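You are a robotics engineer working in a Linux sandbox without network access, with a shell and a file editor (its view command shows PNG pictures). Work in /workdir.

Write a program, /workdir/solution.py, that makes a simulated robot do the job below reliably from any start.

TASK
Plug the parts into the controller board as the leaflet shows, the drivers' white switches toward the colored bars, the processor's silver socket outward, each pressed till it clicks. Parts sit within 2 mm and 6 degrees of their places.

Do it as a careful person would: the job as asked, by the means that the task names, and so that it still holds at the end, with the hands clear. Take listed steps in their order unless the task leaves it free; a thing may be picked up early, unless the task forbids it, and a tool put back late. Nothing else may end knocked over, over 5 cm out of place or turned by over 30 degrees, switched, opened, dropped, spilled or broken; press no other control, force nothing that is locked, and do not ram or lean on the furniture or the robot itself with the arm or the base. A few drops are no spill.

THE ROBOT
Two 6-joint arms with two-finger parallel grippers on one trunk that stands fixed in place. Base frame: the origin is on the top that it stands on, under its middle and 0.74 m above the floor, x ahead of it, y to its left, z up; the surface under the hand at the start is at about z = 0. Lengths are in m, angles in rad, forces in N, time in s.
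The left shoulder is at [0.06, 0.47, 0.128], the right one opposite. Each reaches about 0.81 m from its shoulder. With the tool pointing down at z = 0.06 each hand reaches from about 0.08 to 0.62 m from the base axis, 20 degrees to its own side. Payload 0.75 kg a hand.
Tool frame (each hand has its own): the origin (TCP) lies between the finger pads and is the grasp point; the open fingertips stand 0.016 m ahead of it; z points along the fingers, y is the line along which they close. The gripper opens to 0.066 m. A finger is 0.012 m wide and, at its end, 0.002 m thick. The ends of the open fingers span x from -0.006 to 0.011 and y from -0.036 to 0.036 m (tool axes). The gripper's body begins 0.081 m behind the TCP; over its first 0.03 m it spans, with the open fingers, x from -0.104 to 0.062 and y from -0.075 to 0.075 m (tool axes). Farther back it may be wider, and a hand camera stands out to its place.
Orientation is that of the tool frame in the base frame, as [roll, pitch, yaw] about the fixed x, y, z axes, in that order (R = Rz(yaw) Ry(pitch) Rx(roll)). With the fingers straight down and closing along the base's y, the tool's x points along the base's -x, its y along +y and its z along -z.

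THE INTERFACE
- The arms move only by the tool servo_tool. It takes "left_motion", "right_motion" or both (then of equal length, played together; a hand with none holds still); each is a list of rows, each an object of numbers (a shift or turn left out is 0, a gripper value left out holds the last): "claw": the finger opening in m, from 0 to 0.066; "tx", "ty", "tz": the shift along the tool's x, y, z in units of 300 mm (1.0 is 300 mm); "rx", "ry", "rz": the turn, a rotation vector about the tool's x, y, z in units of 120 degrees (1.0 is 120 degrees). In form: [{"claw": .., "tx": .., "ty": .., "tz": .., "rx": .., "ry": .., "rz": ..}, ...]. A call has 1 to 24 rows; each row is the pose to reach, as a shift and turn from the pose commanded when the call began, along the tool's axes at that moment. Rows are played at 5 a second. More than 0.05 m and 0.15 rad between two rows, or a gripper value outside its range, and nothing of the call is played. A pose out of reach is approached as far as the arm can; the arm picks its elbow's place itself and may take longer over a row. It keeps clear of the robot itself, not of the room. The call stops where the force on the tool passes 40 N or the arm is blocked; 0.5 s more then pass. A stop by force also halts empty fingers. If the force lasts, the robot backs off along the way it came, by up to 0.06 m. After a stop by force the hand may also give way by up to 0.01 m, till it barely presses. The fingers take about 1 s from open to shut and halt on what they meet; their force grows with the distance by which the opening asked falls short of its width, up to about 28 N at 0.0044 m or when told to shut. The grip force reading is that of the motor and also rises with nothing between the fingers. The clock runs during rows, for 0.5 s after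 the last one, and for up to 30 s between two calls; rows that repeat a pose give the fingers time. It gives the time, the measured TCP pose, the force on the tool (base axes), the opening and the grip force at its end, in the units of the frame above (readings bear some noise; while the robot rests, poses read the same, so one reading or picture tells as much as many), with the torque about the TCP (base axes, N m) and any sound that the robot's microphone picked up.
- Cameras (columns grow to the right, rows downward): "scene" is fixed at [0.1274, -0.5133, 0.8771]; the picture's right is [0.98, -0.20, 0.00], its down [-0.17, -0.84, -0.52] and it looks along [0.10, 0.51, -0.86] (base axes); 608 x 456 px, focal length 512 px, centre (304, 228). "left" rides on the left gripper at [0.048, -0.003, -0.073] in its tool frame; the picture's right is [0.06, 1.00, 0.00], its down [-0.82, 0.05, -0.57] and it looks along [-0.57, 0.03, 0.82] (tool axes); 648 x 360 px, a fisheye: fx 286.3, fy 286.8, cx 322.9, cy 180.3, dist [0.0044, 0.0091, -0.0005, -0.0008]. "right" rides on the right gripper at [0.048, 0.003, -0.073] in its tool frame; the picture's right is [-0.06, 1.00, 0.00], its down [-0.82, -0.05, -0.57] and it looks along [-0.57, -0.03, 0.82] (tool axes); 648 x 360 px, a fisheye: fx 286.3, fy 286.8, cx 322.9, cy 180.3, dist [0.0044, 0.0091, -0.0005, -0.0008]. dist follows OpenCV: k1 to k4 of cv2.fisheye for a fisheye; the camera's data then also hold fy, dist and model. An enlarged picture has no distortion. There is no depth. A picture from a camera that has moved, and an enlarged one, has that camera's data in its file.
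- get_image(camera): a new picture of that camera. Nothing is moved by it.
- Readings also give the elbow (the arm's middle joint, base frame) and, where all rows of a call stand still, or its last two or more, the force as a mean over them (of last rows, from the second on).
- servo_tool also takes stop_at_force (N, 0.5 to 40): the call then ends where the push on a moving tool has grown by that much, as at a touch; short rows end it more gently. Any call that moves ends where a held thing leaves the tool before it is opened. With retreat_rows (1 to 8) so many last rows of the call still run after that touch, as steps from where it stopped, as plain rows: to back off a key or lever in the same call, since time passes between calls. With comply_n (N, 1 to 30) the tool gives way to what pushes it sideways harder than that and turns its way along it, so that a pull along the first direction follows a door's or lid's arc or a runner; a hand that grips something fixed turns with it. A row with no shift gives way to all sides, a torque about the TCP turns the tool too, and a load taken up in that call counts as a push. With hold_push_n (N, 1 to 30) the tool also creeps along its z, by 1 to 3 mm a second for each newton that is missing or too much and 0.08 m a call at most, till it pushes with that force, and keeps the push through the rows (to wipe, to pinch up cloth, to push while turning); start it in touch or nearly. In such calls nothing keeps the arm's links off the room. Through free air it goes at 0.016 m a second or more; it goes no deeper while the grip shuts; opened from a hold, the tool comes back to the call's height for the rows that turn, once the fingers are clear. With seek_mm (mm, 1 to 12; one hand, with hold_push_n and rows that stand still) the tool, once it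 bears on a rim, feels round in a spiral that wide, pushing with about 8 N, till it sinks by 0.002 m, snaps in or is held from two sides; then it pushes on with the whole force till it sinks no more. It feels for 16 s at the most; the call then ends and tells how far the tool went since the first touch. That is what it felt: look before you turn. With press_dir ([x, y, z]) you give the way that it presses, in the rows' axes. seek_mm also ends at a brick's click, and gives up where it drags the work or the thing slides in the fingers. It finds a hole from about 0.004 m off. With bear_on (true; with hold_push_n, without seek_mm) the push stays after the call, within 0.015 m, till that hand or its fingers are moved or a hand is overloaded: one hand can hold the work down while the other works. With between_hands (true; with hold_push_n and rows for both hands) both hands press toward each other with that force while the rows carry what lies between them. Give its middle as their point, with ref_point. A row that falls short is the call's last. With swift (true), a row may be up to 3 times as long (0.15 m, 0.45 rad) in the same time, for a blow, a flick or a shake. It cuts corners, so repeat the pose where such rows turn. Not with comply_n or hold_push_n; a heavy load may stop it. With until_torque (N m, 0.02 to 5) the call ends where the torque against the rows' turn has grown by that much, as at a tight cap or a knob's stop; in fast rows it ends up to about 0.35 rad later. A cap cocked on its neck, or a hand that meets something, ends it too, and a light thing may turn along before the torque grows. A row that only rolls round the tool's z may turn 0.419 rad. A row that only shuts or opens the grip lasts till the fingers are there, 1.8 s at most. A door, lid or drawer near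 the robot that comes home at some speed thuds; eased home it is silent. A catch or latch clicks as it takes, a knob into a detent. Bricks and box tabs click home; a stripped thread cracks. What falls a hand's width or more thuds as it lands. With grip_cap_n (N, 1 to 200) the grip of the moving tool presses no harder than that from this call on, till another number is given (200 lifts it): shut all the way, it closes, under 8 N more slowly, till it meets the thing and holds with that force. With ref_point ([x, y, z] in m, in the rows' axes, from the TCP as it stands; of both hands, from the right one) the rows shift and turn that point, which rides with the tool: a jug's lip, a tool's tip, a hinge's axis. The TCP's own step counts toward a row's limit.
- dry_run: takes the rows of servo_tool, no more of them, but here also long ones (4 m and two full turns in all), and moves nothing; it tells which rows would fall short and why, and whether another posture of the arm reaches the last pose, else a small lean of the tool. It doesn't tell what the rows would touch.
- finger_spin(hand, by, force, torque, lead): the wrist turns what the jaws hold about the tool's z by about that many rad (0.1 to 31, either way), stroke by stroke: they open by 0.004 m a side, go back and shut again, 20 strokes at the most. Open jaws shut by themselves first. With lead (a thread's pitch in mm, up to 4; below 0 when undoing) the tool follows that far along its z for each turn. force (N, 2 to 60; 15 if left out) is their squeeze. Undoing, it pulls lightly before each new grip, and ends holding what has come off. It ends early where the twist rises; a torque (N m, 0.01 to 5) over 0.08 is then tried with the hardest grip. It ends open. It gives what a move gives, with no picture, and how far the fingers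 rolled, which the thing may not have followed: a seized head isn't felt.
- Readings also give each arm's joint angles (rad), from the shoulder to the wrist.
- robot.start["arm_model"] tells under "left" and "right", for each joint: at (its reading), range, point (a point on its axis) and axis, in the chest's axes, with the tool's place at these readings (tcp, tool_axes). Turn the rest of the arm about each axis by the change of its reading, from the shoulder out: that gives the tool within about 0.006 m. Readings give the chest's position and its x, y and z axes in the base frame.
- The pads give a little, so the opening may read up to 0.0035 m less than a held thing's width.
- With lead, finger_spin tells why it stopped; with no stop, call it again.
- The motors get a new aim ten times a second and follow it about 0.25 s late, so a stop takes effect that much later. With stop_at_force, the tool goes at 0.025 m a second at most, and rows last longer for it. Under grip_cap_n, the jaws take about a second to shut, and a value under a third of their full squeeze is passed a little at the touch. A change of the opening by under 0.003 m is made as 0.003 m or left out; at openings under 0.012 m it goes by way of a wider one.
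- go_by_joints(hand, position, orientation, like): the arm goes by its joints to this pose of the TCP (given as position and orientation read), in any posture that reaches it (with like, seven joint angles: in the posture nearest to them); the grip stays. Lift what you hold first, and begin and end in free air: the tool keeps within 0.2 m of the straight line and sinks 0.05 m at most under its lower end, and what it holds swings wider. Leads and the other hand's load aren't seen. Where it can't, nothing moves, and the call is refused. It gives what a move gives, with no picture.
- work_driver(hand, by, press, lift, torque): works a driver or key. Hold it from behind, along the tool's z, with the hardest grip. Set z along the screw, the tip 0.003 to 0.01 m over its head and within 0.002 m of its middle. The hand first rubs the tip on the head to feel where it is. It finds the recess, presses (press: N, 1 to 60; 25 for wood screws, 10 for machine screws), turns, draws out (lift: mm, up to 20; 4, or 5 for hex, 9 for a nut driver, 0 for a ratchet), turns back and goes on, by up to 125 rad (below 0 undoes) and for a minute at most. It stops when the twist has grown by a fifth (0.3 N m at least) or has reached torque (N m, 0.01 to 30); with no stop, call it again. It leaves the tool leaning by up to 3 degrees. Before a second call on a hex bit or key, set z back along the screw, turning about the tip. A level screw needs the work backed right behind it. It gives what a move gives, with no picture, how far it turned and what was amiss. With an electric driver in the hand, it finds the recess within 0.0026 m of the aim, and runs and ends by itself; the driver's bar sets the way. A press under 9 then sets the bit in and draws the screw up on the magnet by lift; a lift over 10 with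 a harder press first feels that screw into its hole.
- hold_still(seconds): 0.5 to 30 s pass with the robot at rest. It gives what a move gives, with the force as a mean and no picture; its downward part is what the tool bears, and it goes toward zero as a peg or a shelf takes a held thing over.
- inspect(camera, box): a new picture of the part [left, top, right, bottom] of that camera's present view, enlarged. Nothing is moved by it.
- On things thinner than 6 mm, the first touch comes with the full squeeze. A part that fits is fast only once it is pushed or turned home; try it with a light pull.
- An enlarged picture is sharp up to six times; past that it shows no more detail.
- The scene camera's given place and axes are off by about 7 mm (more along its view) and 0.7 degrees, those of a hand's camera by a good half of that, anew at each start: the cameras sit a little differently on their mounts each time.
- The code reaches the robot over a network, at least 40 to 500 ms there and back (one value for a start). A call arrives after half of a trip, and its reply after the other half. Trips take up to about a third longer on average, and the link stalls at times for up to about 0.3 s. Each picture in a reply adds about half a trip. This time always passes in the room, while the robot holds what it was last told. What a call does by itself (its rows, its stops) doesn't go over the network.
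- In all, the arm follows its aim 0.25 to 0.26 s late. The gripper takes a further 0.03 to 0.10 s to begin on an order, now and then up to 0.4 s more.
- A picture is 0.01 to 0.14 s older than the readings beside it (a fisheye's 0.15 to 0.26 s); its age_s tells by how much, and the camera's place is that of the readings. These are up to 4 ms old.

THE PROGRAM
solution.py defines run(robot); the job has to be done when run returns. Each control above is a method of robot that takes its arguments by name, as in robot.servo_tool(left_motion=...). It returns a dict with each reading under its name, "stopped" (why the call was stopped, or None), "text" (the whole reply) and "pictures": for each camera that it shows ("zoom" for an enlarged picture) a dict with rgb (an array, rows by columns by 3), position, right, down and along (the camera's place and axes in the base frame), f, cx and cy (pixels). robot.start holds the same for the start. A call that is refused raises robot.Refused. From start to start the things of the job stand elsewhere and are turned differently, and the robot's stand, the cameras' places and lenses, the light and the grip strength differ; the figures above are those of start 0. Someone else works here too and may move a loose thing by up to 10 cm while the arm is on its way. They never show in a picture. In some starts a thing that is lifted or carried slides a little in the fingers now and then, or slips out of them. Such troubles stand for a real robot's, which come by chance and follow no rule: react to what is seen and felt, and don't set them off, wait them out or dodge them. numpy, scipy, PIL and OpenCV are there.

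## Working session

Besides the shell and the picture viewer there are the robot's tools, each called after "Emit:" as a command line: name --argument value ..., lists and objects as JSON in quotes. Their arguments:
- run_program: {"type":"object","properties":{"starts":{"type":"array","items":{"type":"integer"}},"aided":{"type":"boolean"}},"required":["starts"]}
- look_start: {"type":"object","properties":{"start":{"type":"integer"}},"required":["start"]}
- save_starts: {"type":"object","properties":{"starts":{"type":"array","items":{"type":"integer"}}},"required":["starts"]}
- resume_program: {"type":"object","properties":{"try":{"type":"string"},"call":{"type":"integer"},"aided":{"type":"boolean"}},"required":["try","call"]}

Start 0 reads:
time_s: 0.0
left_position: [0.3326, 0.117, 0.2134]
left_orientation: [3.124, -0.014, 3.136]
left_force: [0.1, 0.3, 0.3]
left_torque: [-0.02, 0.02, 0.0]
left_width: 0.066
left_finger_force: 0.1
left_joint angles: [0.913, 0.321, 0.0, 1.185, 0.0, 1.658, 0.906]
left_elbow: [0.152, 0.35, 0.3941]
right_position: [0.3227, -0.1407, 0.2141]
right_orientation: [-3.124, -0.014, -3.133]
right_force: [0.0, 0.5, -0.3]
right_torque: [0.01, 0.0, 0.01]
right_width: 0.066
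right_finger_force: 0.1
right_joint angles: [0.897, 0.227, 0.0, 1.319, 0.002, 1.616, 0.888]
right_elbow: [0.138, -0.3721, 0.4069]
chest position: [-0.0, -0.0001, 0.1279]
chest axes: [[1.0, 0.0, 0.0], [0.0, 1.0, 0.0], [0.0, 0.0, 1.0]]
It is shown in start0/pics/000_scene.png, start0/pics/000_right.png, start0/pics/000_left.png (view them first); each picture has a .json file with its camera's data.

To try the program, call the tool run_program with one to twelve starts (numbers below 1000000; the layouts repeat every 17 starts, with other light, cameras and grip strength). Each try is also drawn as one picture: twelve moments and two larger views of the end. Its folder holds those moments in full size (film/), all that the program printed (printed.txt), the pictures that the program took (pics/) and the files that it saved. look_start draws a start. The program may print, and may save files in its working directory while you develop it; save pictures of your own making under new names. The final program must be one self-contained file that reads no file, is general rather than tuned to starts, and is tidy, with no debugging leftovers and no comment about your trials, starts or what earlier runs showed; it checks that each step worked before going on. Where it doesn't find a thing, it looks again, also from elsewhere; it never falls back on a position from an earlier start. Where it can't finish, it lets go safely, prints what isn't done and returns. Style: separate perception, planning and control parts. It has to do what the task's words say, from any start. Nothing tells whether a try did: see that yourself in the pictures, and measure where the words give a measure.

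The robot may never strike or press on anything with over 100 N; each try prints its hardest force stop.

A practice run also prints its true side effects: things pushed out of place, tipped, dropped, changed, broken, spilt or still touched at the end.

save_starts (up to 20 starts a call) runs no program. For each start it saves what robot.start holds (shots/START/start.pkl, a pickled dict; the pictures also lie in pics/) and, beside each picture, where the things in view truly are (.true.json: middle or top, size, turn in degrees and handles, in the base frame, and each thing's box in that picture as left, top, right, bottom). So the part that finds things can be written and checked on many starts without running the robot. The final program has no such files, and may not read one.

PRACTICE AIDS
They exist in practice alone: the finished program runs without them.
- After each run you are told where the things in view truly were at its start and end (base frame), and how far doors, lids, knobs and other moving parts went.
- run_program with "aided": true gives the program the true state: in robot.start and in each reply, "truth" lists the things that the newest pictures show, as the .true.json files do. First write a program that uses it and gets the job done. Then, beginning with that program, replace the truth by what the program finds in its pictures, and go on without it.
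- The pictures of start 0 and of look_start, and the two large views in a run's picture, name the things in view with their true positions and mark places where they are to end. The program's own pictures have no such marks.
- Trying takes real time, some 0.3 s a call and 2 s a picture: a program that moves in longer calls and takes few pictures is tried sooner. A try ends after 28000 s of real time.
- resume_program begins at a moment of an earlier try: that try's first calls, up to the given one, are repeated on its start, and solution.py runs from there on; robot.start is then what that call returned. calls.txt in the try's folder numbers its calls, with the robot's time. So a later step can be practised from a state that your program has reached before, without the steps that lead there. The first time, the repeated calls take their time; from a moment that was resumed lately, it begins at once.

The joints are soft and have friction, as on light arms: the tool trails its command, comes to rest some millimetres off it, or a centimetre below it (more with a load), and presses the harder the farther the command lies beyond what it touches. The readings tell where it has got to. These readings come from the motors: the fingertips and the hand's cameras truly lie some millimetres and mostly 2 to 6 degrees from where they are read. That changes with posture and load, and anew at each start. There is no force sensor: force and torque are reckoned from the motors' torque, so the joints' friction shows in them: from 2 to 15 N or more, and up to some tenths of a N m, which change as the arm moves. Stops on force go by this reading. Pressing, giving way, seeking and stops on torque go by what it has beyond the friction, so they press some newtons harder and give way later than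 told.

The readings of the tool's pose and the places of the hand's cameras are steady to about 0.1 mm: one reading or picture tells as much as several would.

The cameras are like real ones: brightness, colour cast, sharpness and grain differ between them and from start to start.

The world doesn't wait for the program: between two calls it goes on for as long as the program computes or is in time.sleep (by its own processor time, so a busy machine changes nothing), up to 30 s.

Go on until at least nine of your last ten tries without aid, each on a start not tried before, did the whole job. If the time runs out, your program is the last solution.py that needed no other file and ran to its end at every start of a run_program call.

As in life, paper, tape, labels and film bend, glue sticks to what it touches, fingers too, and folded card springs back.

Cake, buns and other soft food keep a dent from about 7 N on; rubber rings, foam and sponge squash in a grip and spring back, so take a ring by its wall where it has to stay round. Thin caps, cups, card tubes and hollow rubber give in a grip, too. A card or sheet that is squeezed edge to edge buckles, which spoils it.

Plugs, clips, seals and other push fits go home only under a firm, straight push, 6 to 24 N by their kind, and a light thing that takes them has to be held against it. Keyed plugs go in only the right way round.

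```bash
cd /workdir; ls -laR . | head -50; cat start0/pics/*.json; nproc; free -g; python3 -c "import cv2, scipy, numpy; print(cv2.__version__, scipy.__version__, numpy.__version__)"; pip list 2>/dev/null
```

```text
.:
total 16
drwxr-xr-x  4 agent agent 4096 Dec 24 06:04 .
drwxr-xr-x 22 root  root  4096 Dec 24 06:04 ..
drwxr-xr-x  2 agent agent 4096 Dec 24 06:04 pics
drwxr-xr-x  3 agent agent 4096 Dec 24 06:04 start0

./pics:
total 8
drwxr-xr-x 2 agent agent 4096 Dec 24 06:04 .
drwxr-xr-x 4 agent agent 4096 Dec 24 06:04 ..

./start0:
total 12
drwxr-xr-x 3 agent agent 4096 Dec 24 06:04 .
drwxr-xr-x 4 agent agent 4096 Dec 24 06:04 ..
drwxr-xr-x 2 agent agent 4096 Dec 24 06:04 pics

./start0/pics:
total 1080
drwxr-xr-x 2 agent agent   4096 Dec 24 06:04 .
drwxr-xr-x 3 agent agent   4096 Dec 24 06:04 ..
-rw-r--r-- 1 agent agent    275 Jan  1  1970 000_left.json
-rw-r--r-- 1 agent agent 313166 Jan  1  1970 000_left.png
-rw-r--r-- 1 agent agent    277 Jan  1  1970 000_right.json
-rw-r--r-- 1 agent agent 373189 Jan  1  1970 000_right.png
-rw-r--r-- 1 agent agent    198 Jan  1  1970 000_scene.json
-rw-r--r-- 1 agent agent 389450 Jan  1  1970 000_scene.png
{"position": [0.2846, 0.1126, 0.2879], "right": [-0.0537, 0.9984, 0.0196], "down": [0.8245, 0.0333, 0.5649], "along": [0.5633, 0.0464, -0.8249], "f": 286.3, "cx": 322.9, "cy": 180.3, "fy": 286.8, "dist": [0.0044, 0.0091, -0.0005, -0.0008], "model": "fisheye", "age_s": 0.176}{"position": [0.2762, -0.1367, 0.2882], "right": [0.0519, 0.9985, -0.017], "down": [0.8248, -0.0333, 0.5645], "along": [0.5631, -0.0433, -0.8253], "f": 286.3, "cx": 322.9, "cy": 180.3, "fy": 286.8, "dist": [0.0044, 0.0091, -0.0005, -0.0008], "model": "fisheye", "age_s": 0.172}{"position": [0.1274, -0.5133, 0.8771], "right": [0.9798, -0.1998, 0.0], "down": [-0.1711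, -0.8391, -0.5164], "along": [0.1032, 0.506, -0.8563], "f": 512.5, "cx": 304.0, "cy": 228.0, "age_s": 0.115}2
               total        used        free      shared  buff/cache   available
Mem:               3           0           3           0           0           3
Swap:              0           0           0
4.12.0 1.16.1 2.3.5
```

View /workdir/start0/pics/000_scene.png

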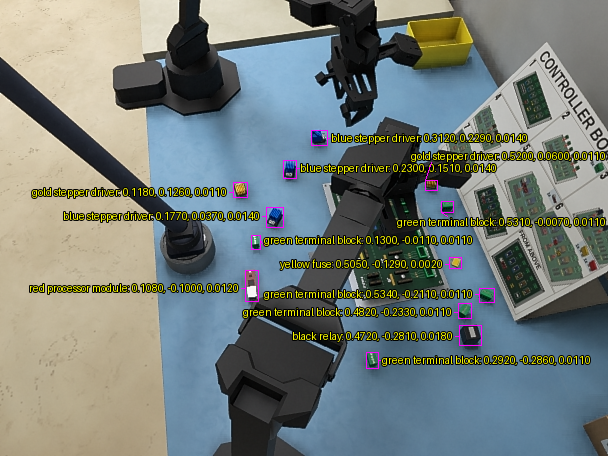

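View /workdir/start0/pics/000_right.png

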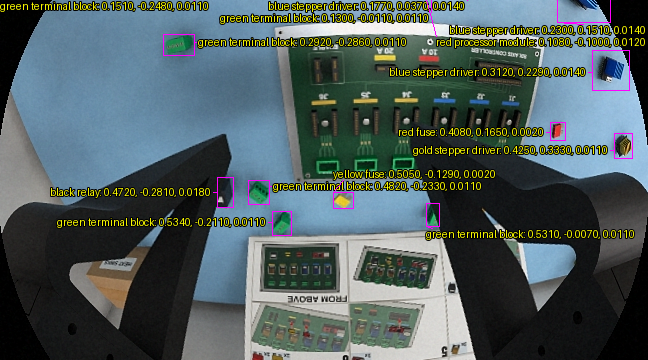

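View /workdir/start0/pics/000_left.png

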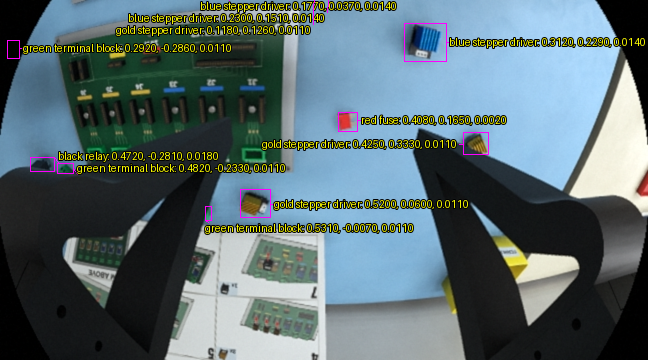

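Emit:
save_starts --starts '[0,1,2,3,4,5,6,7,8,9,10,11,12,13,14,15,16]'

```text
shots/0: start.pkl, pics/000_scene.true.json, pics/000_right.true.json, pics/000_left.true.json
shots/1: start.pkl, pics/000_scene.true.json, pics/000_right.true.json, pics/000_left.true.json
shots/2: start.pkl, pics/000_scene.true.json, pics/000_right.true.json, pics/000_left.true.json
shots/3: start.pkl, pics/000_scene.true.json, pics/000_right.true.json, pics/000_left.true.json
shots/4: start.pkl, pics/000_scene.true.json, pics/000_right.true.json, pics/000_left.true.json
shots/5: start.pkl, pics/000_scene.true.json, pics/000_right.true.json, pics/000_left.true.json
shots/6: start.pkl, pics/000_scene.true.json, pics/000_right.true.json, pics/000_left.true.json
shots/7: start.pkl, pics/000_scene.true.json, pics/000_right.true.json, pics/000_left.true.json
shots/8: start.pkl, pics/000_scene.true.json, pics/000_right.true.json, pics/000_left.true.json
shots/9: start.pkl, pics/000_scene.true.json, pics/000_right.true.json, pics/000_left.true.json
shots/10: start.pkl, pics/000_scene.true.json, pics/000_right.true.json, pics/000_left.true.json
shots/11: start.pkl, pics/000_scene.true.json, pics/000_right.true.json, pics/000_left.true.json
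shots/12: start.pkl, pics/000_scene.true.json, pics/000_right.true.json, pics/000_left.true.json
shots/13: start.pkl, pics/000_scene.true.json, pics/000_right.true.json, pics/000_left.true.json
shots/14: start.pkl, pics/000_scene.true.json, pics/000_right.true.json, pics/000_left.true.json
shots/15: start.pkl, pics/000_scene.true.json, pics/000_right.true.json, pics/000_left.true.json
shots/16: start.pkl, pics/000_scene.true.json, pics/000_right.true.json, pics/000_left.true.json
```

```bash
cd /workdir; ls -R shots/0; cat shots/0/pics/000_scene.true.json; echo; python3 -c "
import pickle
s=pickle.load(open('shots/0/start.pkl','rb'))
for k,v in s.items():
    if k!='pictures': print(k,':',v)
for k,v in s['pictures'].items(): print(k,{a:(b if a!='rgb' else b.shape) for a,b in v.items()})
"
```

```text
shots/0:
pics
start.pkl

shots/0/pics:
000_left.json
000_left.png
000_left.true.json
000_right.json
000_right.png
000_right.true.json
000_scene.json
000_scene.png
000_scene.true.json
{"time_s": 0.0, "things": [{"name": "blue stepper driver", "centre": [0.177, 0.037, 0.014], "size": [0.024, 0.032, 0.027], "yaw": -37.0, "tilt": 0, "foot_top_z": [0.0, 0.027], "box": [266, 207, 283, 227]}, {"name": "green terminal block", "centre": [0.13, -0.011, 0.011], "size": [0.021, 0.014, 0.022], "yaw": 89.0, "tilt": 0, "foot_top_z": [0.0, 0.022], "box": [251, 235, 260, 249]}, {"name": "blue stepper driver", "centre": [0.312, 0.229, 0.014], "size": [0.024, 0.032, 0.027], "yaw": 87.0, "tilt": 0, "foot_top_z": [0.0, 0.027], "box": [311, 130, 327, 145]}, {"name": "green terminal block", "centre": [0.482, -0.233, 0.011], "size": [0.021, 0.014, 0.022], "yaw": -138.0, "tilt": 0, "foot_top_z": [0.0, 0.022], "box": [458, 303, 471, 318]}, {"name": "blue stepper driver", "centre": [0.23, 0.151, 0.014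], "size": [0.024, 0.032, 0.027], "yaw": -18.0, "tilt": 0, "foot_top_z": [0.0, 0.027], "box": [283, 160, 296, 178]}, {"name": "green terminal block", "centre": [0.151, -0.248, 0.011], "size": [0.021, 0.014, 0.022], "yaw": 167.0, "tilt": 0, "foot_top_z": [0.0, 0.022]}, {"name": "gold stepper driver", "centre": [0.425, 0.333, 0.011], "size": [0.024, 0.032, 0.022], "yaw": 132.0, "tilt": 0, "foot_top_z": [0.0, 0.022]}, {"name": "green terminal block", "centre": [0.534, -0.211, 0.011], "size": [0.021, 0.014, 0.022], "yaw": -41.0, "tilt": 0, "foot_top_z": [0.0, 0.022], "box": [479, 288, 494, 302]}, {"name": "gold stepper driver", "centre": [0.118, 0.126, 0.011], "size": [0.024, 0.032, 0.022], "yaw": -174.0, "tilt": 0, "foot_top_z": [0.0, 0.022], "box": [233, 182, 247, 197]}, {"name": "green terminal block", "centre": [0.531, -0.007, 0.011], "size": [0.021, 0.014, 0.022], "yaw": -9.0, "tilt": 0, "foot_top_z": [0.0, 0.022], "box": [441, 201, 453, 212]}, {"name": "gold stepper driver", "centre": [0.52, 0.06, 0.011], "size": [0.024, 0.032, 0.022], "yaw": 157.0, "tilt": 0, "foot_top_z": [0.0, 0.022], "box": [425, 180, 437, 190]}, {"name": "green terminal block", "centre": [0.292, -0.286, 0.011], "size": [0.021, 0.014, 0.022], "yaw": 90.0, "tilt": 0, "foot_top_z": [0.0, 0.022], "box": [366, 352, 378, 368]}, {"name": "red processor module", "centre": [0.108, -0.1, 0.012], "size": [0.062, 0.02, 0.024], "yaw": 87.0, "tilt": 0, "foot_top_z": [0.0, 0.024], "box": [245, 270, 258, 301]}, {"name": "black relay", "centre": [0.472, -0.281, 0.018], "size": [0.026, 0.026, 0.036], "yaw": -96.0, "tilt": 0, "foot_top_z": [0.0, 0.036], "box": [459, 325, 481, 345]}, {"name": "red fuse", "centre": [0.408, 0.165, 0.002], "size": [0.019, 0.005, 0.019], "yaw": 14.0, "tilt": 87, "foot_top_z": [-0.001, 0.006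]}, {"name": "yellow fuse", "centre": [0.505, -0.129, 0.002], "size": [0.019, 0.005, 0.019], "yaw": 49.0, "tilt": 87, "foot_top_z": [-0.001, 0.006], "box": [449, 257, 461, 268]}]}
stopped : None
text : time_s: 0.0
left_position: [0.3326, 0.117, 0.2134]
left_orientation: [3.124, -0.014, 3.136]
left_force: [0.1, 0.3, 0.3]
left_torque: [-0.02, 0.02, 0.0]
left_width: 0.066
left_finger_force: 0.1
left_joint angles: [0.913, 0.321, 0.0, 1.185, 0.0, 1.658, 0.906]
left_elbow: [0.152, 0.35, 0.3941]
right_position: [0.3227, -0.1407, 0.2141]
right_orientation: [-3.124, -0.014, -3.133]
right_force: [0.0, 0.5, -0.3]
right_torque: [0.01, 0.0, 0.01]
right_width: 0.066
right_finger_force: 0.1
right_joint angles: [0.897, 0.227, 0.0, 1.319, 0.002, 1.616, 0.888]
right_elbow: [0.138, -0.3721, 0.4069]
chest position: [-0.0, -0.0001, 0.1279]
chest axes: [[1.0, 0.0, 0.0], [0.0, 1.0, 0.0], [0.0, 0.0, 1.0]]
time_s : 0.0
left_position : [0.3326, 0.117, 0.2134]
left_orientation : [3.124, -0.014, 3.136]
left_force : [0.1, 0.3, 0.3]
left_torque : [-0.02, 0.02, 0.0]
left_width : 0.066
left_finger_force : 0.1
left_joint angles : [0.913, 0.321, 0.0, 1.185, 0.0, 1.658, 0.906]
left_elbow : [0.152, 0.35, 0.3941]
right_position : [0.3227, -0.1407, 0.2141]
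right_orientation : [-3.124, -0.014, -3.133]
right_force : [0.0, 0.5, -0.3]
right_torque : [0.01, 0.0, 0.01]
right_width : 0.066
right_finger_force : 0.1
right_joint angles : [0.897, 0.227, 0.0, 1.319, 0.002, 1.616, 0.888]
right_elbow : [0.138, -0.3721, 0.4069]
chest position : [-0.0, -0.0001, 0.1279]
chest axes : [[1.0, 0.0, 0.0], [0.0, 1.0, 0.0], [0.0, 0.0, 1.0]]
arm_model : {'left': {'at': [0.91316, 0.32132, 0.0, 1.18543, 0.0007, 1.65841, 0.90652], 'range': [[-3.05433, 3.05433], [-1.81514, 1.22173], [0.0, 0.0], [0.03491, 3.10669], [-3.05433, 3.05433], [-1.8326, 2.19911], [-3.05433, 3.05433]], 'point': [[0.06, 0.47, -0.048], [0.06, 0.47, 0.0], [0.06, 0.47, 0.0], [0.1525, 0.3503, 0.2659], [0.2745, 0.1923, 0.2787], [0.3355, 0.1134, 0.2851], [0.3339, 0.1153, 0.1803]], 'axis': [[0.0, 0.0, -1.0], [0.7914, 0.6113, 0.0], [0.0, 0.0, 0.0], [0.7914, 0.6113, 0.0], [-0.6101, 0.7898, -0.064], [0.7914, 0.6113, -0.0007], [0.015, -0.0182, 0.9997]], 'slides': [False, False, False, False, False, False, False], 'tcp': [0.3326, 0.117, 0.0854], 'tool_axes': [[-0.9999, 0.0057, 0.0143], [0.006, 0.9998, 0.0181], [-0.0142, 0.0182, -0.9997]]}, 'right': {'at': [0.89658, 0.22777, 0.0, 1.32034, 0.00157, 1.61617, 0.88785], 'range': [[-3.05433, 3.05433], [-1.81514, 1.22173], [0.0, 0.0], [0.03491, 3.10669], [-3.05433, 3.05433], [-1.8326, 2.19911], [-3.05433, 3.05433]], 'point': [[0.06, -0.47, -0.048], [0.06, -0.47, 0.0], [0.06, -0.47, 0.0], [0.1385, -0.3718, 0.2788], [0.2633, -0.2156, 0.2834], [0.3257, -0.1375, 0.2857], [0.3241, -0.1392, 0.181]], 'axis': [[0.0, 0.0, 1.0], [-0.7812, 0.6242, 0.0], [0.0, 0.0, 0.0], [-0.7812, 0.6242, 0.0], [0.6241, 0.781, 0.0228], [-0.7813, 0.6242, 0.0015], [-0.0153, -0.0167, -0.9997]], 'slides': [False, False, False, False, False, False, False], 'tcp': [0.3227, -0.1408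, 0.086], 'tool_axes': [[-0.9999, -0.0079, 0.0146], [-0.0082, 0.9998, -0.0166], [-0.0145, -0.0167, -0.9998]]}}
scene {'position': array([ 0.1274, -0.5133,  0.8771]), 'right': array([ 0.9798, -0.1998,  0.    ]), 'down': array([-0.1711, -0.8391, -0.5164]), 'along': array([ 0.1032,  0.506 , -0.8563]), 'f': 512.5, 'cx': 304.0, 'cy': 228.0, 'age_s': 0.115, 'rgb': (456, 608, 3)}
right {'position': array([ 0.2762, -0.1367,  0.2882]), 'right': array([ 0.0519,  0.9985, -0.017 ]), 'down': array([ 0.8248, -0.0333,  0.5645]), 'along': array([ 0.5631, -0.0433, -0.8253]), 'f': 286.3, 'cx': 322.9, 'cy': 180.3, 'fy': 286.8, 'dist': array([ 0.0044,  0.0091, -0.0005, -0.0008]), 'model': 'fisheye', 'age_s': 0.172, 'rgb': (360, 648, 3)}
left {'position': array([0.2846, 0.1126, 0.2879]), 'right': array([-0.0537,  0.9984,  0.0196]), 'down': array([0.8245, 0.0333, 0.5649]), 'along': array([ 0.5633,  0.0464, -0.8249]), 'f': 286.3, 'cx': 322.9, 'cy': 180.3, 'fy': 286.8, 'dist': array([ 0.0044,  0.0091, -0.0005, -0.0008]), 'model': 'fisheye', 'age_s': 0.176, 'rgb': (360, 648, 3)}
```

```bash
cd /workdir; mkdir -p tmp; cat > mont.py <<'E'
import sys,cv2,numpy as np
def mont(files,out,cols,scale=1.0):
    ims=[cv2.imread(f) for f in files]
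    h=max(i.shape[0] for i in ims); w=max(i.shape[1] for i in ims)
    rows=(len(ims)+cols-1)//cols
    M=np.zeros((rows*h,cols*w,3),np.uint8)
    for k,i in enumerate(ims):
        M[k//cols*h:k//cols*h+i.shape[0],k%cols*w:k%cols*w+i.shape[1]]=i
    if scale!=1: M=cv2.resize(M,None,fx=scale,fy=scale,interpolation=cv2.INTER_AREA if scale<1 else cv2.INTER_CUBIC)
    cv2.imwrite(out,M)
if __name__=='__main__':
    mont(sys.argv[4:],sys.argv[1],int(sys.argv[2]),float(sys.argv[3]))
E
python3 mont.py tmp/a.png 3 1 shots/{0,1,2,3,4,5,6,7,8}/pics/000_scene.png; python3 mont.py tmp/b.png 3 1 shots/{9,10,11,12,13,14,15,16}/pics/000_scene.png
```

```text
(no output)
```

View /workdir/tmp/a.png

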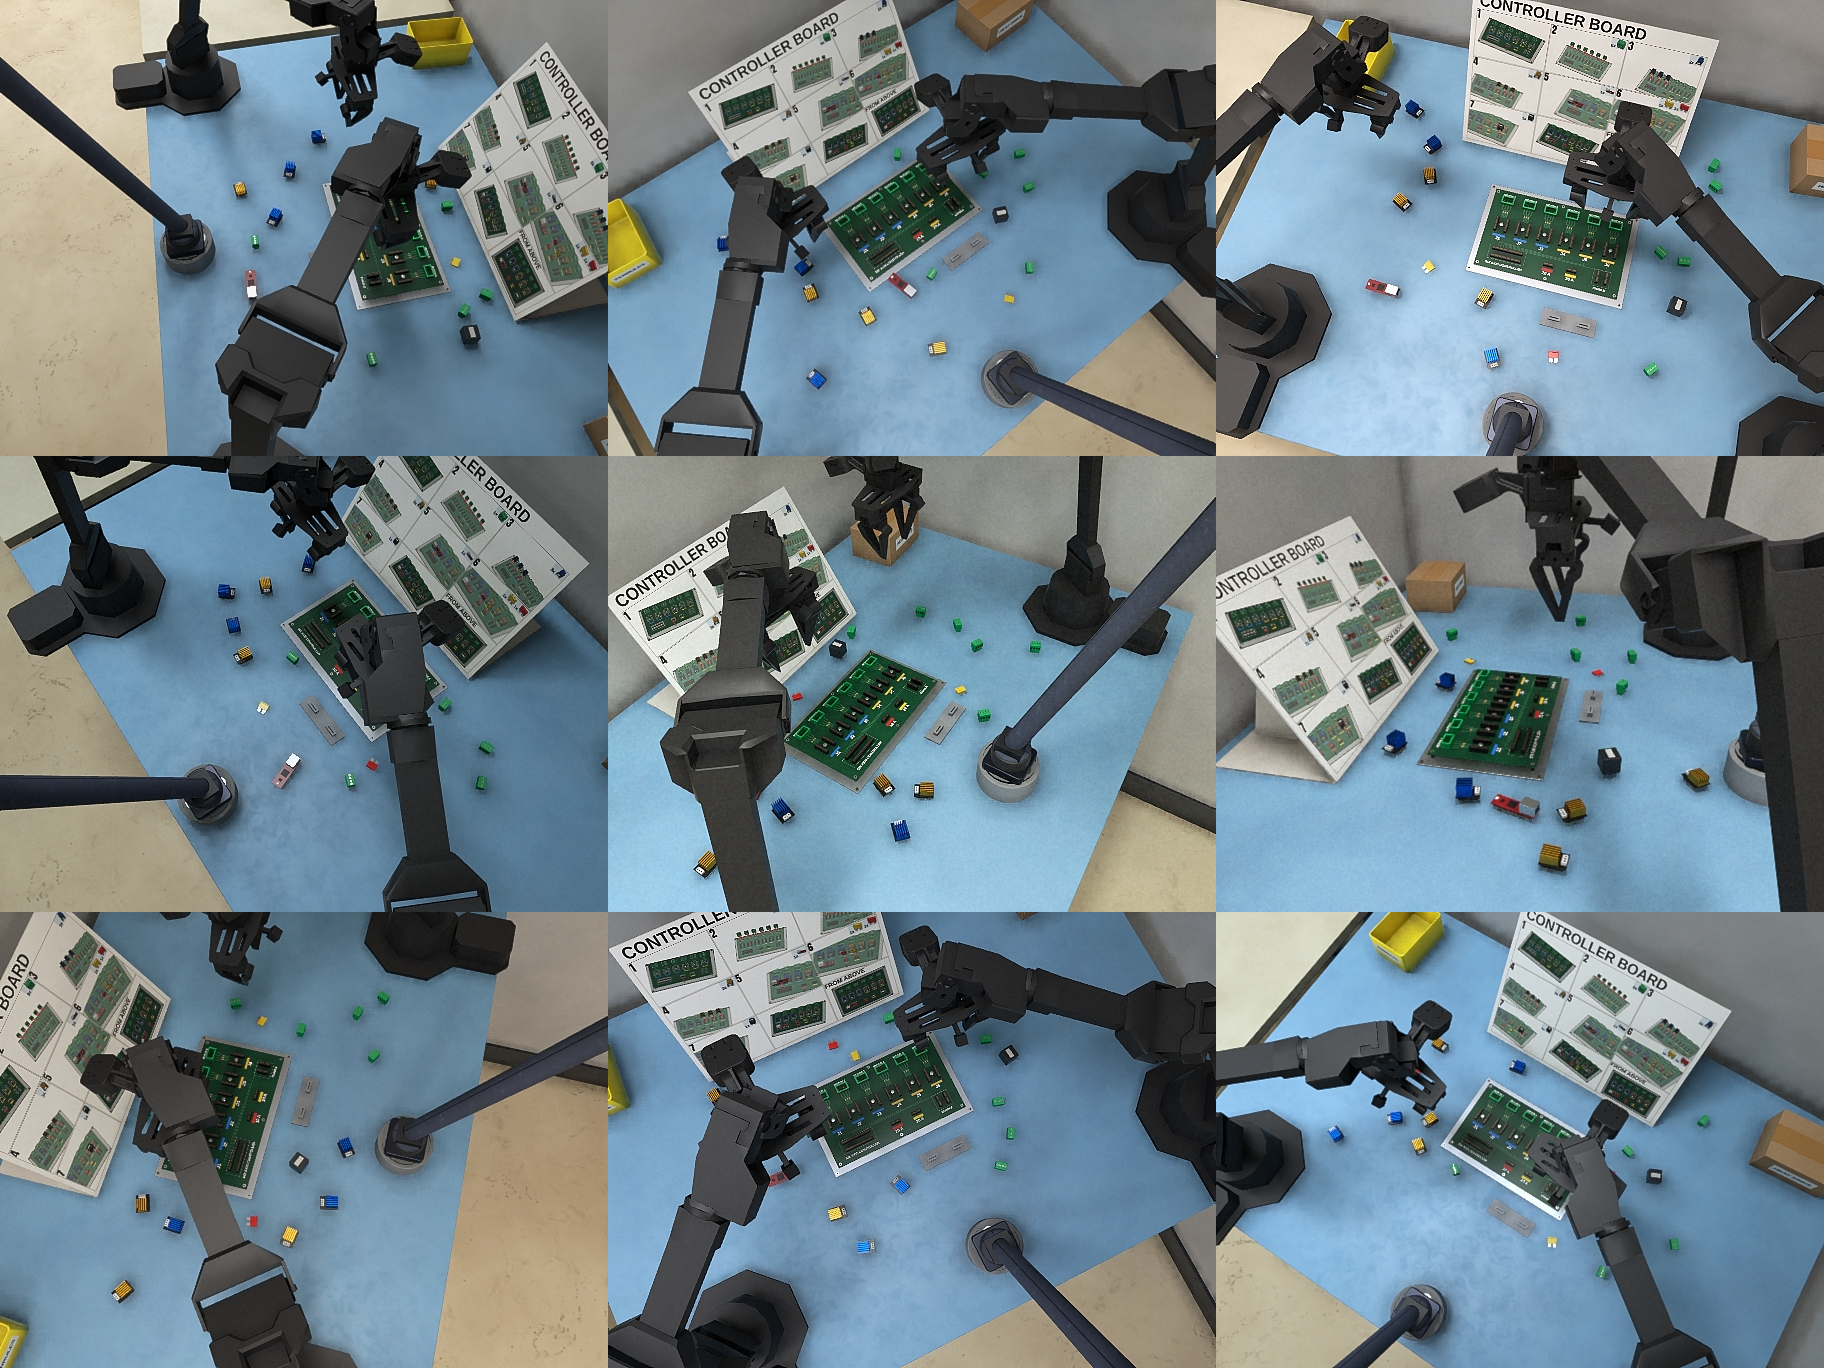

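View /workdir/tmp/b.png

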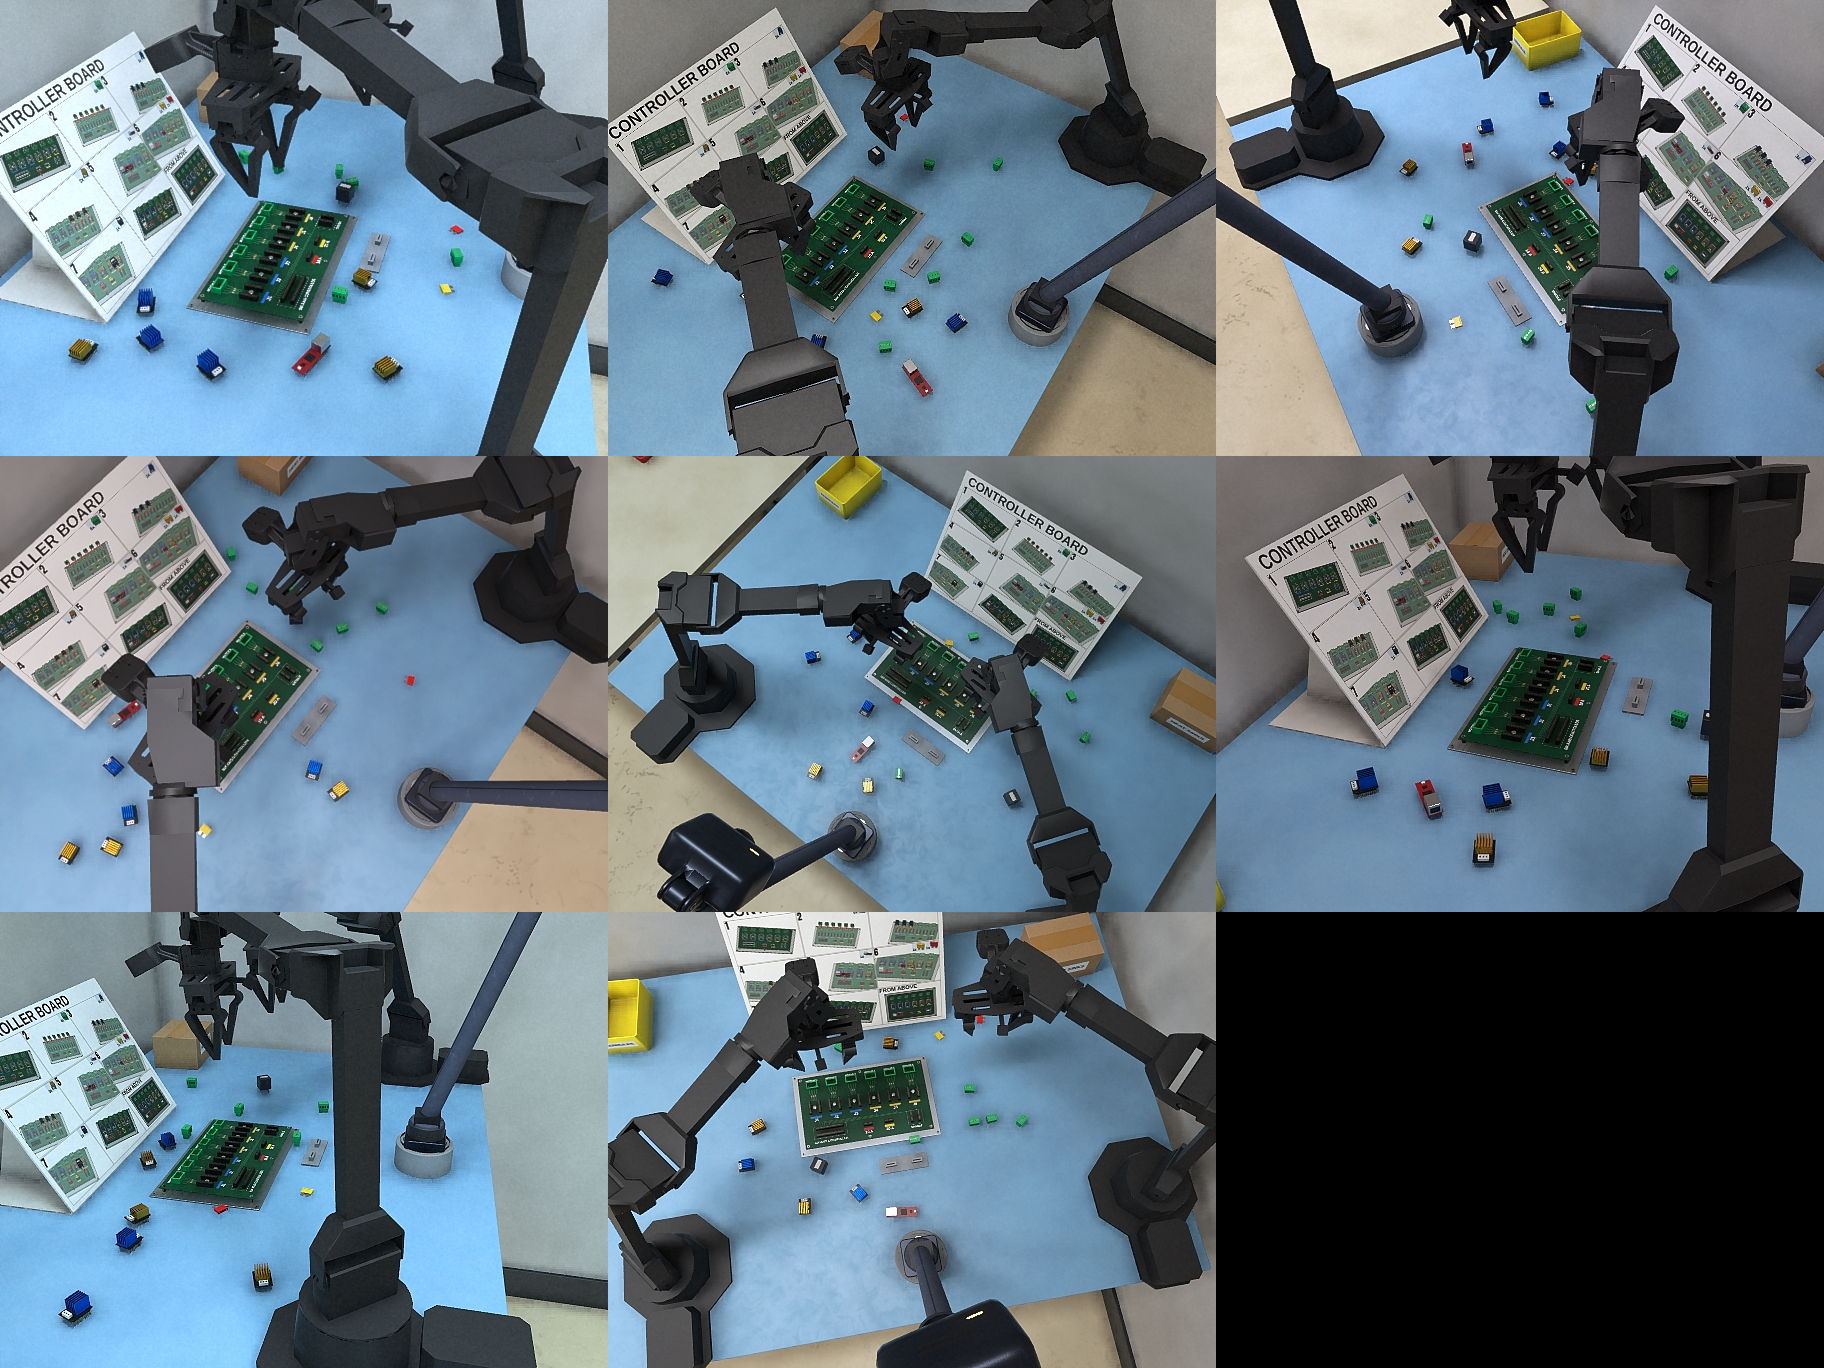

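```bash
cd /workdir; python3 -c "
import json,pickle,numpy as np
np.set_printoptions(precision=3,suppress=True)
for s in range(17):
    th={}
    for c in ['scene','left','right']:
        t=json.load(open(f'shots/{s}/pics/000_{c}.true.json'))
        for x in t['things']: th[(x['name'],tuple(x['centre']))]=x
    st=pickle.load(open(f'shots/{s}/start.pkl','rb'))
    print('START',s,len(th),st['left_position'],st['right_position'],st['pictures']['scene']['position'],st['pictures']['scene']['f'],st['pictures']['left']['f'],st['pictures']['left']['rgb'].shape,st['pictures']['scene']['rgb'].shape, st['chest position'], st['arm_model']['left']['point'][0])
    print('   ',' '.join('%s(%d,%d;%d/%d)'%(''.join(w[0] for w in x['name'].split()),x['centre'][0]*1000,x['centre'][1]*1000,x['yaw'],x['tilt']) for k,x in sorted(th.items())))
"
```

```text
START 0 16 [0.3326, 0.117, 0.2134] [0.3227, -0.1407, 0.2141] [ 0.127 -0.513  0.877] 512.5 286.3 (360, 648, 3) (456, 608, 3) [-0.0, -0.0001, 0.1279] [0.06, 0.47, -0.048]
    br(472,-281;-96/0) bsd(177,37;-37/0) bsd(230,151;-18/0) bsd(312,229;87/0) gsd(118,126;-174/0) gsd(425,333;132/0) gsd(520,60;157/0) gtb(130,-11;89/0) gtb(151,-248;167/0) gtb(292,-286;90/0) gtb(482,-233;-138/0) gtb(531,-7;-9/0) gtb(534,-211;-41/0) rf(408,165;14/87) rpm(108,-100;87/0) yf(505,-129;49/87)
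START 1 16 [0.376, 0.1818, 0.2135] [0.3296, -0.1225, 0.2134] [0.051 0.204 1.003] 508.7 286.3 (360, 648, 3) (456, 608, 3) [-0.0001, -0.0, 0.1282] [0.06, 0.47, -0.048]
    br(258,-201;66/0) bsd(217,282;104/0) bsd(412,183;7/0) bsd(552,285;62/0) gsd(125,70;153/0) gsd(255,139;83/0) gsd(360,201;76/0) gtb(138,-176;-37/0) gtb(245,-12;111/0) gtb(272,-295;-102/0) gtb(344,-334;-117/0) gtb(357,-239;-170/0) gtb(504,-119;-42/0) rf(566,-293;31/87) rpm(263,49;13/0) yf(117,-107;-142/87)
START 2 16 [0.366, 0.346, 0.2441] [0.3444, -0.0717, 0.2128] [-0.055 -0.039  1.053] 591.7 286.3 (360, 648, 3) (456, 608, 3) [-0.0001, 0.0001, 0.1279] [0.06, 0.47, -0.048]
    br(267,-230;171/0) bsd(98,64;-60/0) bsd(475,295;-124/0) bsd(545,357;-21/0) gsd(198,108;-103/0) gsd(341,314;-29/0) gsd(408,279;-66/0) gtb(149,-206;-41/0) gtb(357,-231;98/0) gtb(364,-186;-124/0) gtb(460,-85;-120/0) gtb(526,-265;-119/0) gtb(570,-257;159/0) rf(129,-38;102/87) rpm(169,293;88/0) yf(230,227;54/87)
START 3 16 [0.3573, 0.2154, 0.2146] [0.2778, -0.0721, 0.2544] [ 0.045 -0.23   0.992] 558.9 286.3 (360, 648, 3) (456, 608, 3) [-0.0001, -0.0, 0.1281] [0.06, 0.47, -0.048]
    br(302,-194;-118/0) bsd(217,257;159/0) bsd(245,325;49/0) bsd(416,281;-48/0) gsd(196,190;-97/0) gsd(318,292;-25/0) gsd(475,318;178/0) gtb(217,-122;65/0) gtb(270,130;-78/0) gtb(360,-154;-179/0) gtb(402,-259;-142/0) gtb(445,-111;-170/0) gtb(452,-217;-72/0) rf(270,-121;-68/87) rpm(135,-42;-161/0) yf(169,83;115/87)
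START 4 16 [0.3384, 0.1004, 0.2135] [0.3182, -0.1539, 0.2736] [-0.151  0.522  0.789] 545.3 286.3 (360, 648, 3) (456, 608, 3) [0.0001, -0.0, 0.128] [0.06, 0.47, -0.048]
    br(419,-87;6/0) bsd(95,180;47/0) bsd(271,252;-106/0) bsd(425,279;131/0) gsd(101,100;120/0) gsd(162,126;-110/0) gsd(309,378;178/0) gtb(83,-313;23/0) gtb(89,-93;-136/0) gtb(188,-255;-114/0) gtb(253,-290;136/0) gtb(344,-288;-167/0) gtb(434,-153;-67/0) rf(422,43;-124/87) rpm(343,231;-70/0) yf(157,-133;63/87)
START 5 16 [0.2836, 0.0524, 0.2644] [0.3879, -0.3841, 0.2837] [0.203 0.639 0.487] 539.9 286.3 (360, 648, 3) (456, 608, 3) [0.0001, 0.0001, 0.128] [0.06, 0.47, -0.048]
    br(207,23;-68/0) bsd(384,110;-78/0) bsd(507,-164;75/0) bsd(521,31;161/0) gsd(89,22;34/0) gsd(246,121;122/0) gsd(256,201;-95/0) gtb(184,-334;106/0) gtb(198,-208;66/0) gtb(292,-320;-56/0) gtb(301,-494;30/0) gtb(560,-365;-123/0) gtb(638,-362;-67/0) rf(243,-268;39/87) rpm(318,123;-16/0) yf(493,-272;154/87)
START 6 16 [0.3336, 0.1131, 0.2138] [0.3154, -0.1575, 0.2474] [0.092 0.348 1.004] 568.8 286.3 (360, 648, 3) (456, 608, 3) [-0.0001, -0.0, 0.1279] [0.06, 0.47, -0.048]
    br(176,78;-113/0) bsd(100,26;-145/0) bsd(107,132;103/0) bsd(361,236;87/0) gsd(160,209;171/0) gsd(410,365;147/0) gsd(427,213;20/0) gtb(89,-168;-120/0) gtb(96,-300;-27/0) gtb(139,-254;75/0) gtb(239,-190;89/0) gtb(380,-216;-156/0) gtb(477,57;67/0) rf(232,196;-78/87) rpm(272,238;169/0) yf(323,-196;-106/87)
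START 7 16 [0.2714, 0.2285, 0.3159] [0.3468, -0.0574, 0.2125] [0.098 0.123 1.023] 539.2 286.3 (360, 648, 3) (456, 608, 3) [0.0002, 0.0001, 0.128] [0.06, 0.47, -0.048]
    br(308,-193;8/0) bsd(102,211;-20/0) bsd(176,105;110/0) bsd(409,263;15/0) gsd(180,232;-10/0) gsd(397,362;-151/0) gsd(484,349;-83/0) gtb(124,-81;51/0) gtb(171,-127;149/0) gtb(236,-134;-108/0) gtb(358,-171;71/0) gtb(481,-20;84/0) gtb(482,-145;16/0) rf(486,102;-97/87) rpm(289,296;87/0) yf(444,75;-1/87)
START 8 16 [0.301, 0.1864, 0.2532] [0.3287, -0.1257, 0.2133] [ 0.15  -0.141  1.057] 516.8 286.3 (360, 648, 3) (456, 608, 3) [0.0001, -0.0, 0.128] [0.06, 0.47, -0.048]
    br(470,-253;-65/0) bsd(195,357;159/0) bsd(290,271;-139/0) bsd(529,114;-171/0) gsd(267,191;-35/0) gsd(326,207;-114/0) gsd(482,288;-2/0) gtb(250,-258;-171/0) gtb(266,100;-130/0) gtb(340,-214;-87/0) gtb(373,-352;37/0) gtb(491,-182;-106/0) gtb(635,-285;-11/0) rf(429,-181;137/87) rpm(394,316;-54/0) yf(248,-146;120/87)
START 9 16 [0.3281, 0.2605, 0.2866] [0.2852, -0.0419, 0.256] [0.127 0.785 0.616] 626.4 286.3 (360, 648, 3) (456, 608, 3) [0.0, -0.0, 0.128] [0.06, 0.47, -0.048]
    br(327,-128;-10/0) bsd(393,307;-117/0) bsd(492,285;63/0) bsd(530,226;-157/0) gsd(179,242;-36/0) gsd(244,84;-111/0) gsd(565,328;-6/0) gtb(119,-11;-67/0) gtb(271,127;177/0) gtb(326,-175;35/0) gtb(360,-214;102/0) gtb(476,-196;66/0) gtb(553,-214;-32/0) rf(128,-97;-38/87) rpm(276,251;71/0) yf(124,58;114/87)
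START 10 16 [0.3344, 0.25, 0.2153] [0.3438, -0.074, 0.2126] [-0.065  0.514  0.92 ] 570.4 286.3 (360, 648, 3) (456, 608, 3) [-0.0002, -0.0001, 0.1278] [0.06, 0.47, -0.048]
    br(458,-144;-15/0) bsd(113,88;-17/0) bsd(289,256;24/0) bsd(608,318;110/0) gsd(193,109;157/0) gsd(320,313;-93/0) gsd(453,249;178/0) gtb(188,-75;-12/0) gtb(189,197;-138/0) gtb(196,34;-129/0) gtb(235,-280;-88/0) gtb(252,94;-155/0) gtb(356,-195;19/0) rf(484,-293;81/87) rpm(113,212;159/0) yf(239,152;169/87)
START 11 16 [0.2917, 0.2013, 0.3045] [0.3458, -0.0614, 0.2129] [-0.032 -0.459  0.867] 552.2 286.3 (360, 648, 3) (456, 608, 3) [0.0, -0.0002, 0.1277] [0.06, 0.47, -0.048]
    br(192,77;-142/0) bsd(357,334;-102/0) bsd(455,196;-73/0) bsd(518,343;66/0) gsd(95,133;116/0) gsd(167,310;-66/0) gsd(481,123;-138/0) gtb(143,166;-131/0) gtb(184,-130;-157/0) gtb(212,-279;-1/0) gtb(268,-192;-133/0) gtb(415,-187;-2/0) gtb(467,-154;-172/0) rf(431,123;17/91) rpm(291,287;69/0) yf(95,-43;79/87)
START 12 16 [0.2934, 0.1985, 0.2763] [0.3362, -0.1023, 0.2135] [0.07  0.274 1.049] 584.9 286.3 (360, 648, 3) (456, 608, 3) [0.0, 0.0001, 0.1279] [0.06, 0.47, -0.048]
    br(397,-142;-140/0) bsd(188,77;-160/0) bsd(393,333;-130/0) bsd(476,287;87/0) gsd(132,82;164/0) gsd(382,390;103/0) gsd(432,441;-169/0) gtb(275,-263;-180/0) gtb(311,-179;58/0) gtb(328,-119;176/0) gtb(439,-190;-4/0) gtb(507,-143;-173/0) gtb(591,-179;-34/0) rf(149,-173;-70/87) rpm(528,203;-100/0) yf(275,275;0/87)
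START 13 16 [0.3195, 0.1506, 0.2139] [0.34, -0.0876, 0.2131] [-0.028 -0.187  1.352] 626.4 286.3 (360, 648, 3) (456, 608, 3) [-0.0002, -0.0002, 0.128] [0.06, 0.47, -0.048]
    br(266,-216;63/0) bsd(236,153;-81/0) bsd(258,329;55/0) bsd(358,287;-102/0) gsd(57,153;-78/0) gsd(104,43;132/0) gsd(458,313;-155/0) gtb(163,5;35/0) gtb(475,-269;-3/0) gtb(486,-122;-1/0) gtb(511,-13;-43/0) gtb(523,65;140/0) gtb(537,-193;62/0) rf(298,113;93/90) rpm(157,102;175/0) yf(476,101;119/101)
START 14 16 [0.319, 0.153, 0.2804] [0.2731, -0.0918, 0.2744] [0.119 0.785 0.523] 603.2 286.3 (360, 648, 3) (456, 608, 3) [0.0001, 0.0, 0.1282] [0.06, 0.47, -0.048]
    br(83,72;0/0) bsd(324,289;-57/0) bsd(471,45;-107/0) bsd(493,313;130/0) gsd(86,194;-75/0) gsd(220,174;6/0) gsd(309,370;-163/0) gtb(128,59;161/0) gtb(327,-170;-108/0) gtb(373,-321;-33/0) gtb(406,-236;0/0) gtb(463,-184;-23/0) gtb(506,-218;-54/0) rf(263,-94;80/89) rpm(405,310;-49/0) yf(354,-234;-147/87)
START 15 16 [0.3047, 0.1804, 0.2626] [0.2827, -0.0542, 0.264] [0.015 0.987 0.54 ] 626.4 286.3 (360, 648, 3) (456, 608, 3) [-0.0001, -0.0, 0.1279] [0.06, 0.47, -0.048]
    br(362,-263;35/0) bsd(398,335;-15/0) bsd(398,481;159/0) bsd(467,36;47/0) gsd(192,374;-158/0) gsd(415,275;150/0) gsd(472,110;-143/0) gtb(131,-56;-171/0) gtb(213,-186;19/0) gtb(235,-28;-85/0) gtb(380,-132;-93/0) gtb(447,-11;-89/0) gtb(529,-251;-176/0) rf(305,218;-125/93) rpm(108,57;150/0) yf(182,142;-10/87)
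START 16 16 [0.335, 0.1112, 0.2462] [0.3679, -0.1961, 0.2144] [-0.07   0.031  1.057] 525.8 286.3 (360, 648, 3) (456, 608, 3) [-0.0, -0.0001, 0.128] [0.06, 0.47, -0.048]
    br(214,171;-31/0) bsd(147,101;122/0) bsd(244,319;-179/0) bsd(433,341;18/0) gsd(139,211;85/0) gsd(322,290;-160/0) gsd(465,-17;-14/0) gtb(237,-30;91/0) gtb(240,-259;-51/0) gtb(255,-197;94/0) gtb(255,-160;-90/0) gtb(329,-165;78/0) gtb(472,95;-129/0) rf(493,-227;167/87) rpm(94,21;-97/0) yf(471,-129;-151/87)
```

Emit:
look_start --start 16

```text
time_s: 0.0
left_position: [0.335, 0.1112, 0.2462]
left_orientation: [3.126, -0.012, 3.135]
left_force: [-0.7, 0.4, -0.4]
left_torque: [-0.01, 0.03, 0.01]
left_width: 0.0659
left_finger_force: 0.0
left_joint angles: [0.916, 0.361, 0.0, 1.012, 0.0, 1.787, 0.909]
left_elbow: [0.1581, 0.341, 0.3878]
right_position: [0.3679, -0.1961, 0.2144]
right_orientation: [-3.127, -0.017, -3.135]
right_force: [0.6, -0.2, 0.3]
right_torque: [0.02, -0.03, 0.01]
right_width: 0.0659
right_finger_force: 0.2
right_joint angles: [0.726, 0.195, 0.0, 1.365, 0.002, 1.604, 0.719]
right_elbow: [0.1469, -0.393, 0.4109]
chest position: [-0.0, -0.0001, 0.128]
chest axes: [[1.0, 0.0, 0.0], [0.0, 1.0, 0.0], [0.0, 0.0, 1.0]]
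pictures: runs/002_start16/pics/000_scene.png, runs/002_start16/pics/000_right.png, runs/002_start16/pics/000_left.png
```

View /workdir/runs/002_start16/pics/000_scene.png

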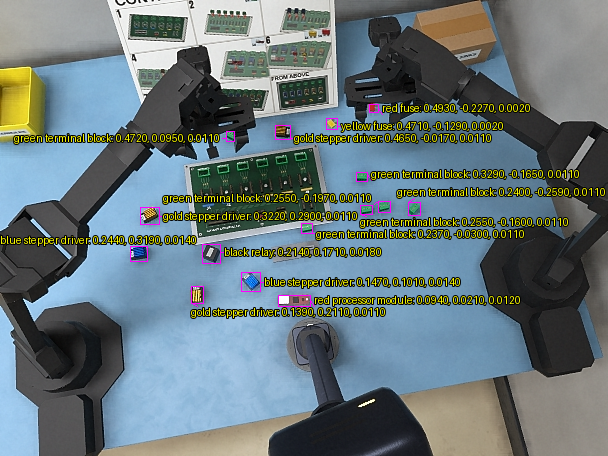

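```bash
cd /workdir; cat > solution.py <<'E'
import numpy as np, cv2, time
def run(robot):
    def sv(n,r):
        for k,p in r['pictures'].items():
            cv2.imwrite(f'{n}_{k}.png',p['rgb'][:,:,::-1]); print(n,k,{a:(b if a!='rgb' else b.shape) for a,b in p.items()})
    print(robot.start.keys(), robot.start.get('truth'))
    print([m for m in dir(robot) if not m.startswith('_')])
    # back both hands
    n=6
    r=robot.servo_tool(left_motion=[{'ty':0.25/0.3*(i+1)/n} for i in range(n)], right_motion=[{'ty':-0.25/0.3*(i+1)/n} for i in range(n)])
    print(r['text']); print(r.keys()); sv('a',r)
    r=robot.get_image(camera='scene'); print(r['text']); sv('b',r)
    for i,box in enumerate([[250,0,510,200],[255,0,385,100],[380,20,510,120],[245,80,375,180],[370,100,500,200],[250,180,430,315],[310,295,400,345]]):
        r=robot.inspect(camera='scene',box=box); print(r['text']); sv(f'z{i}',r)
E
```

```text
(no output)
```

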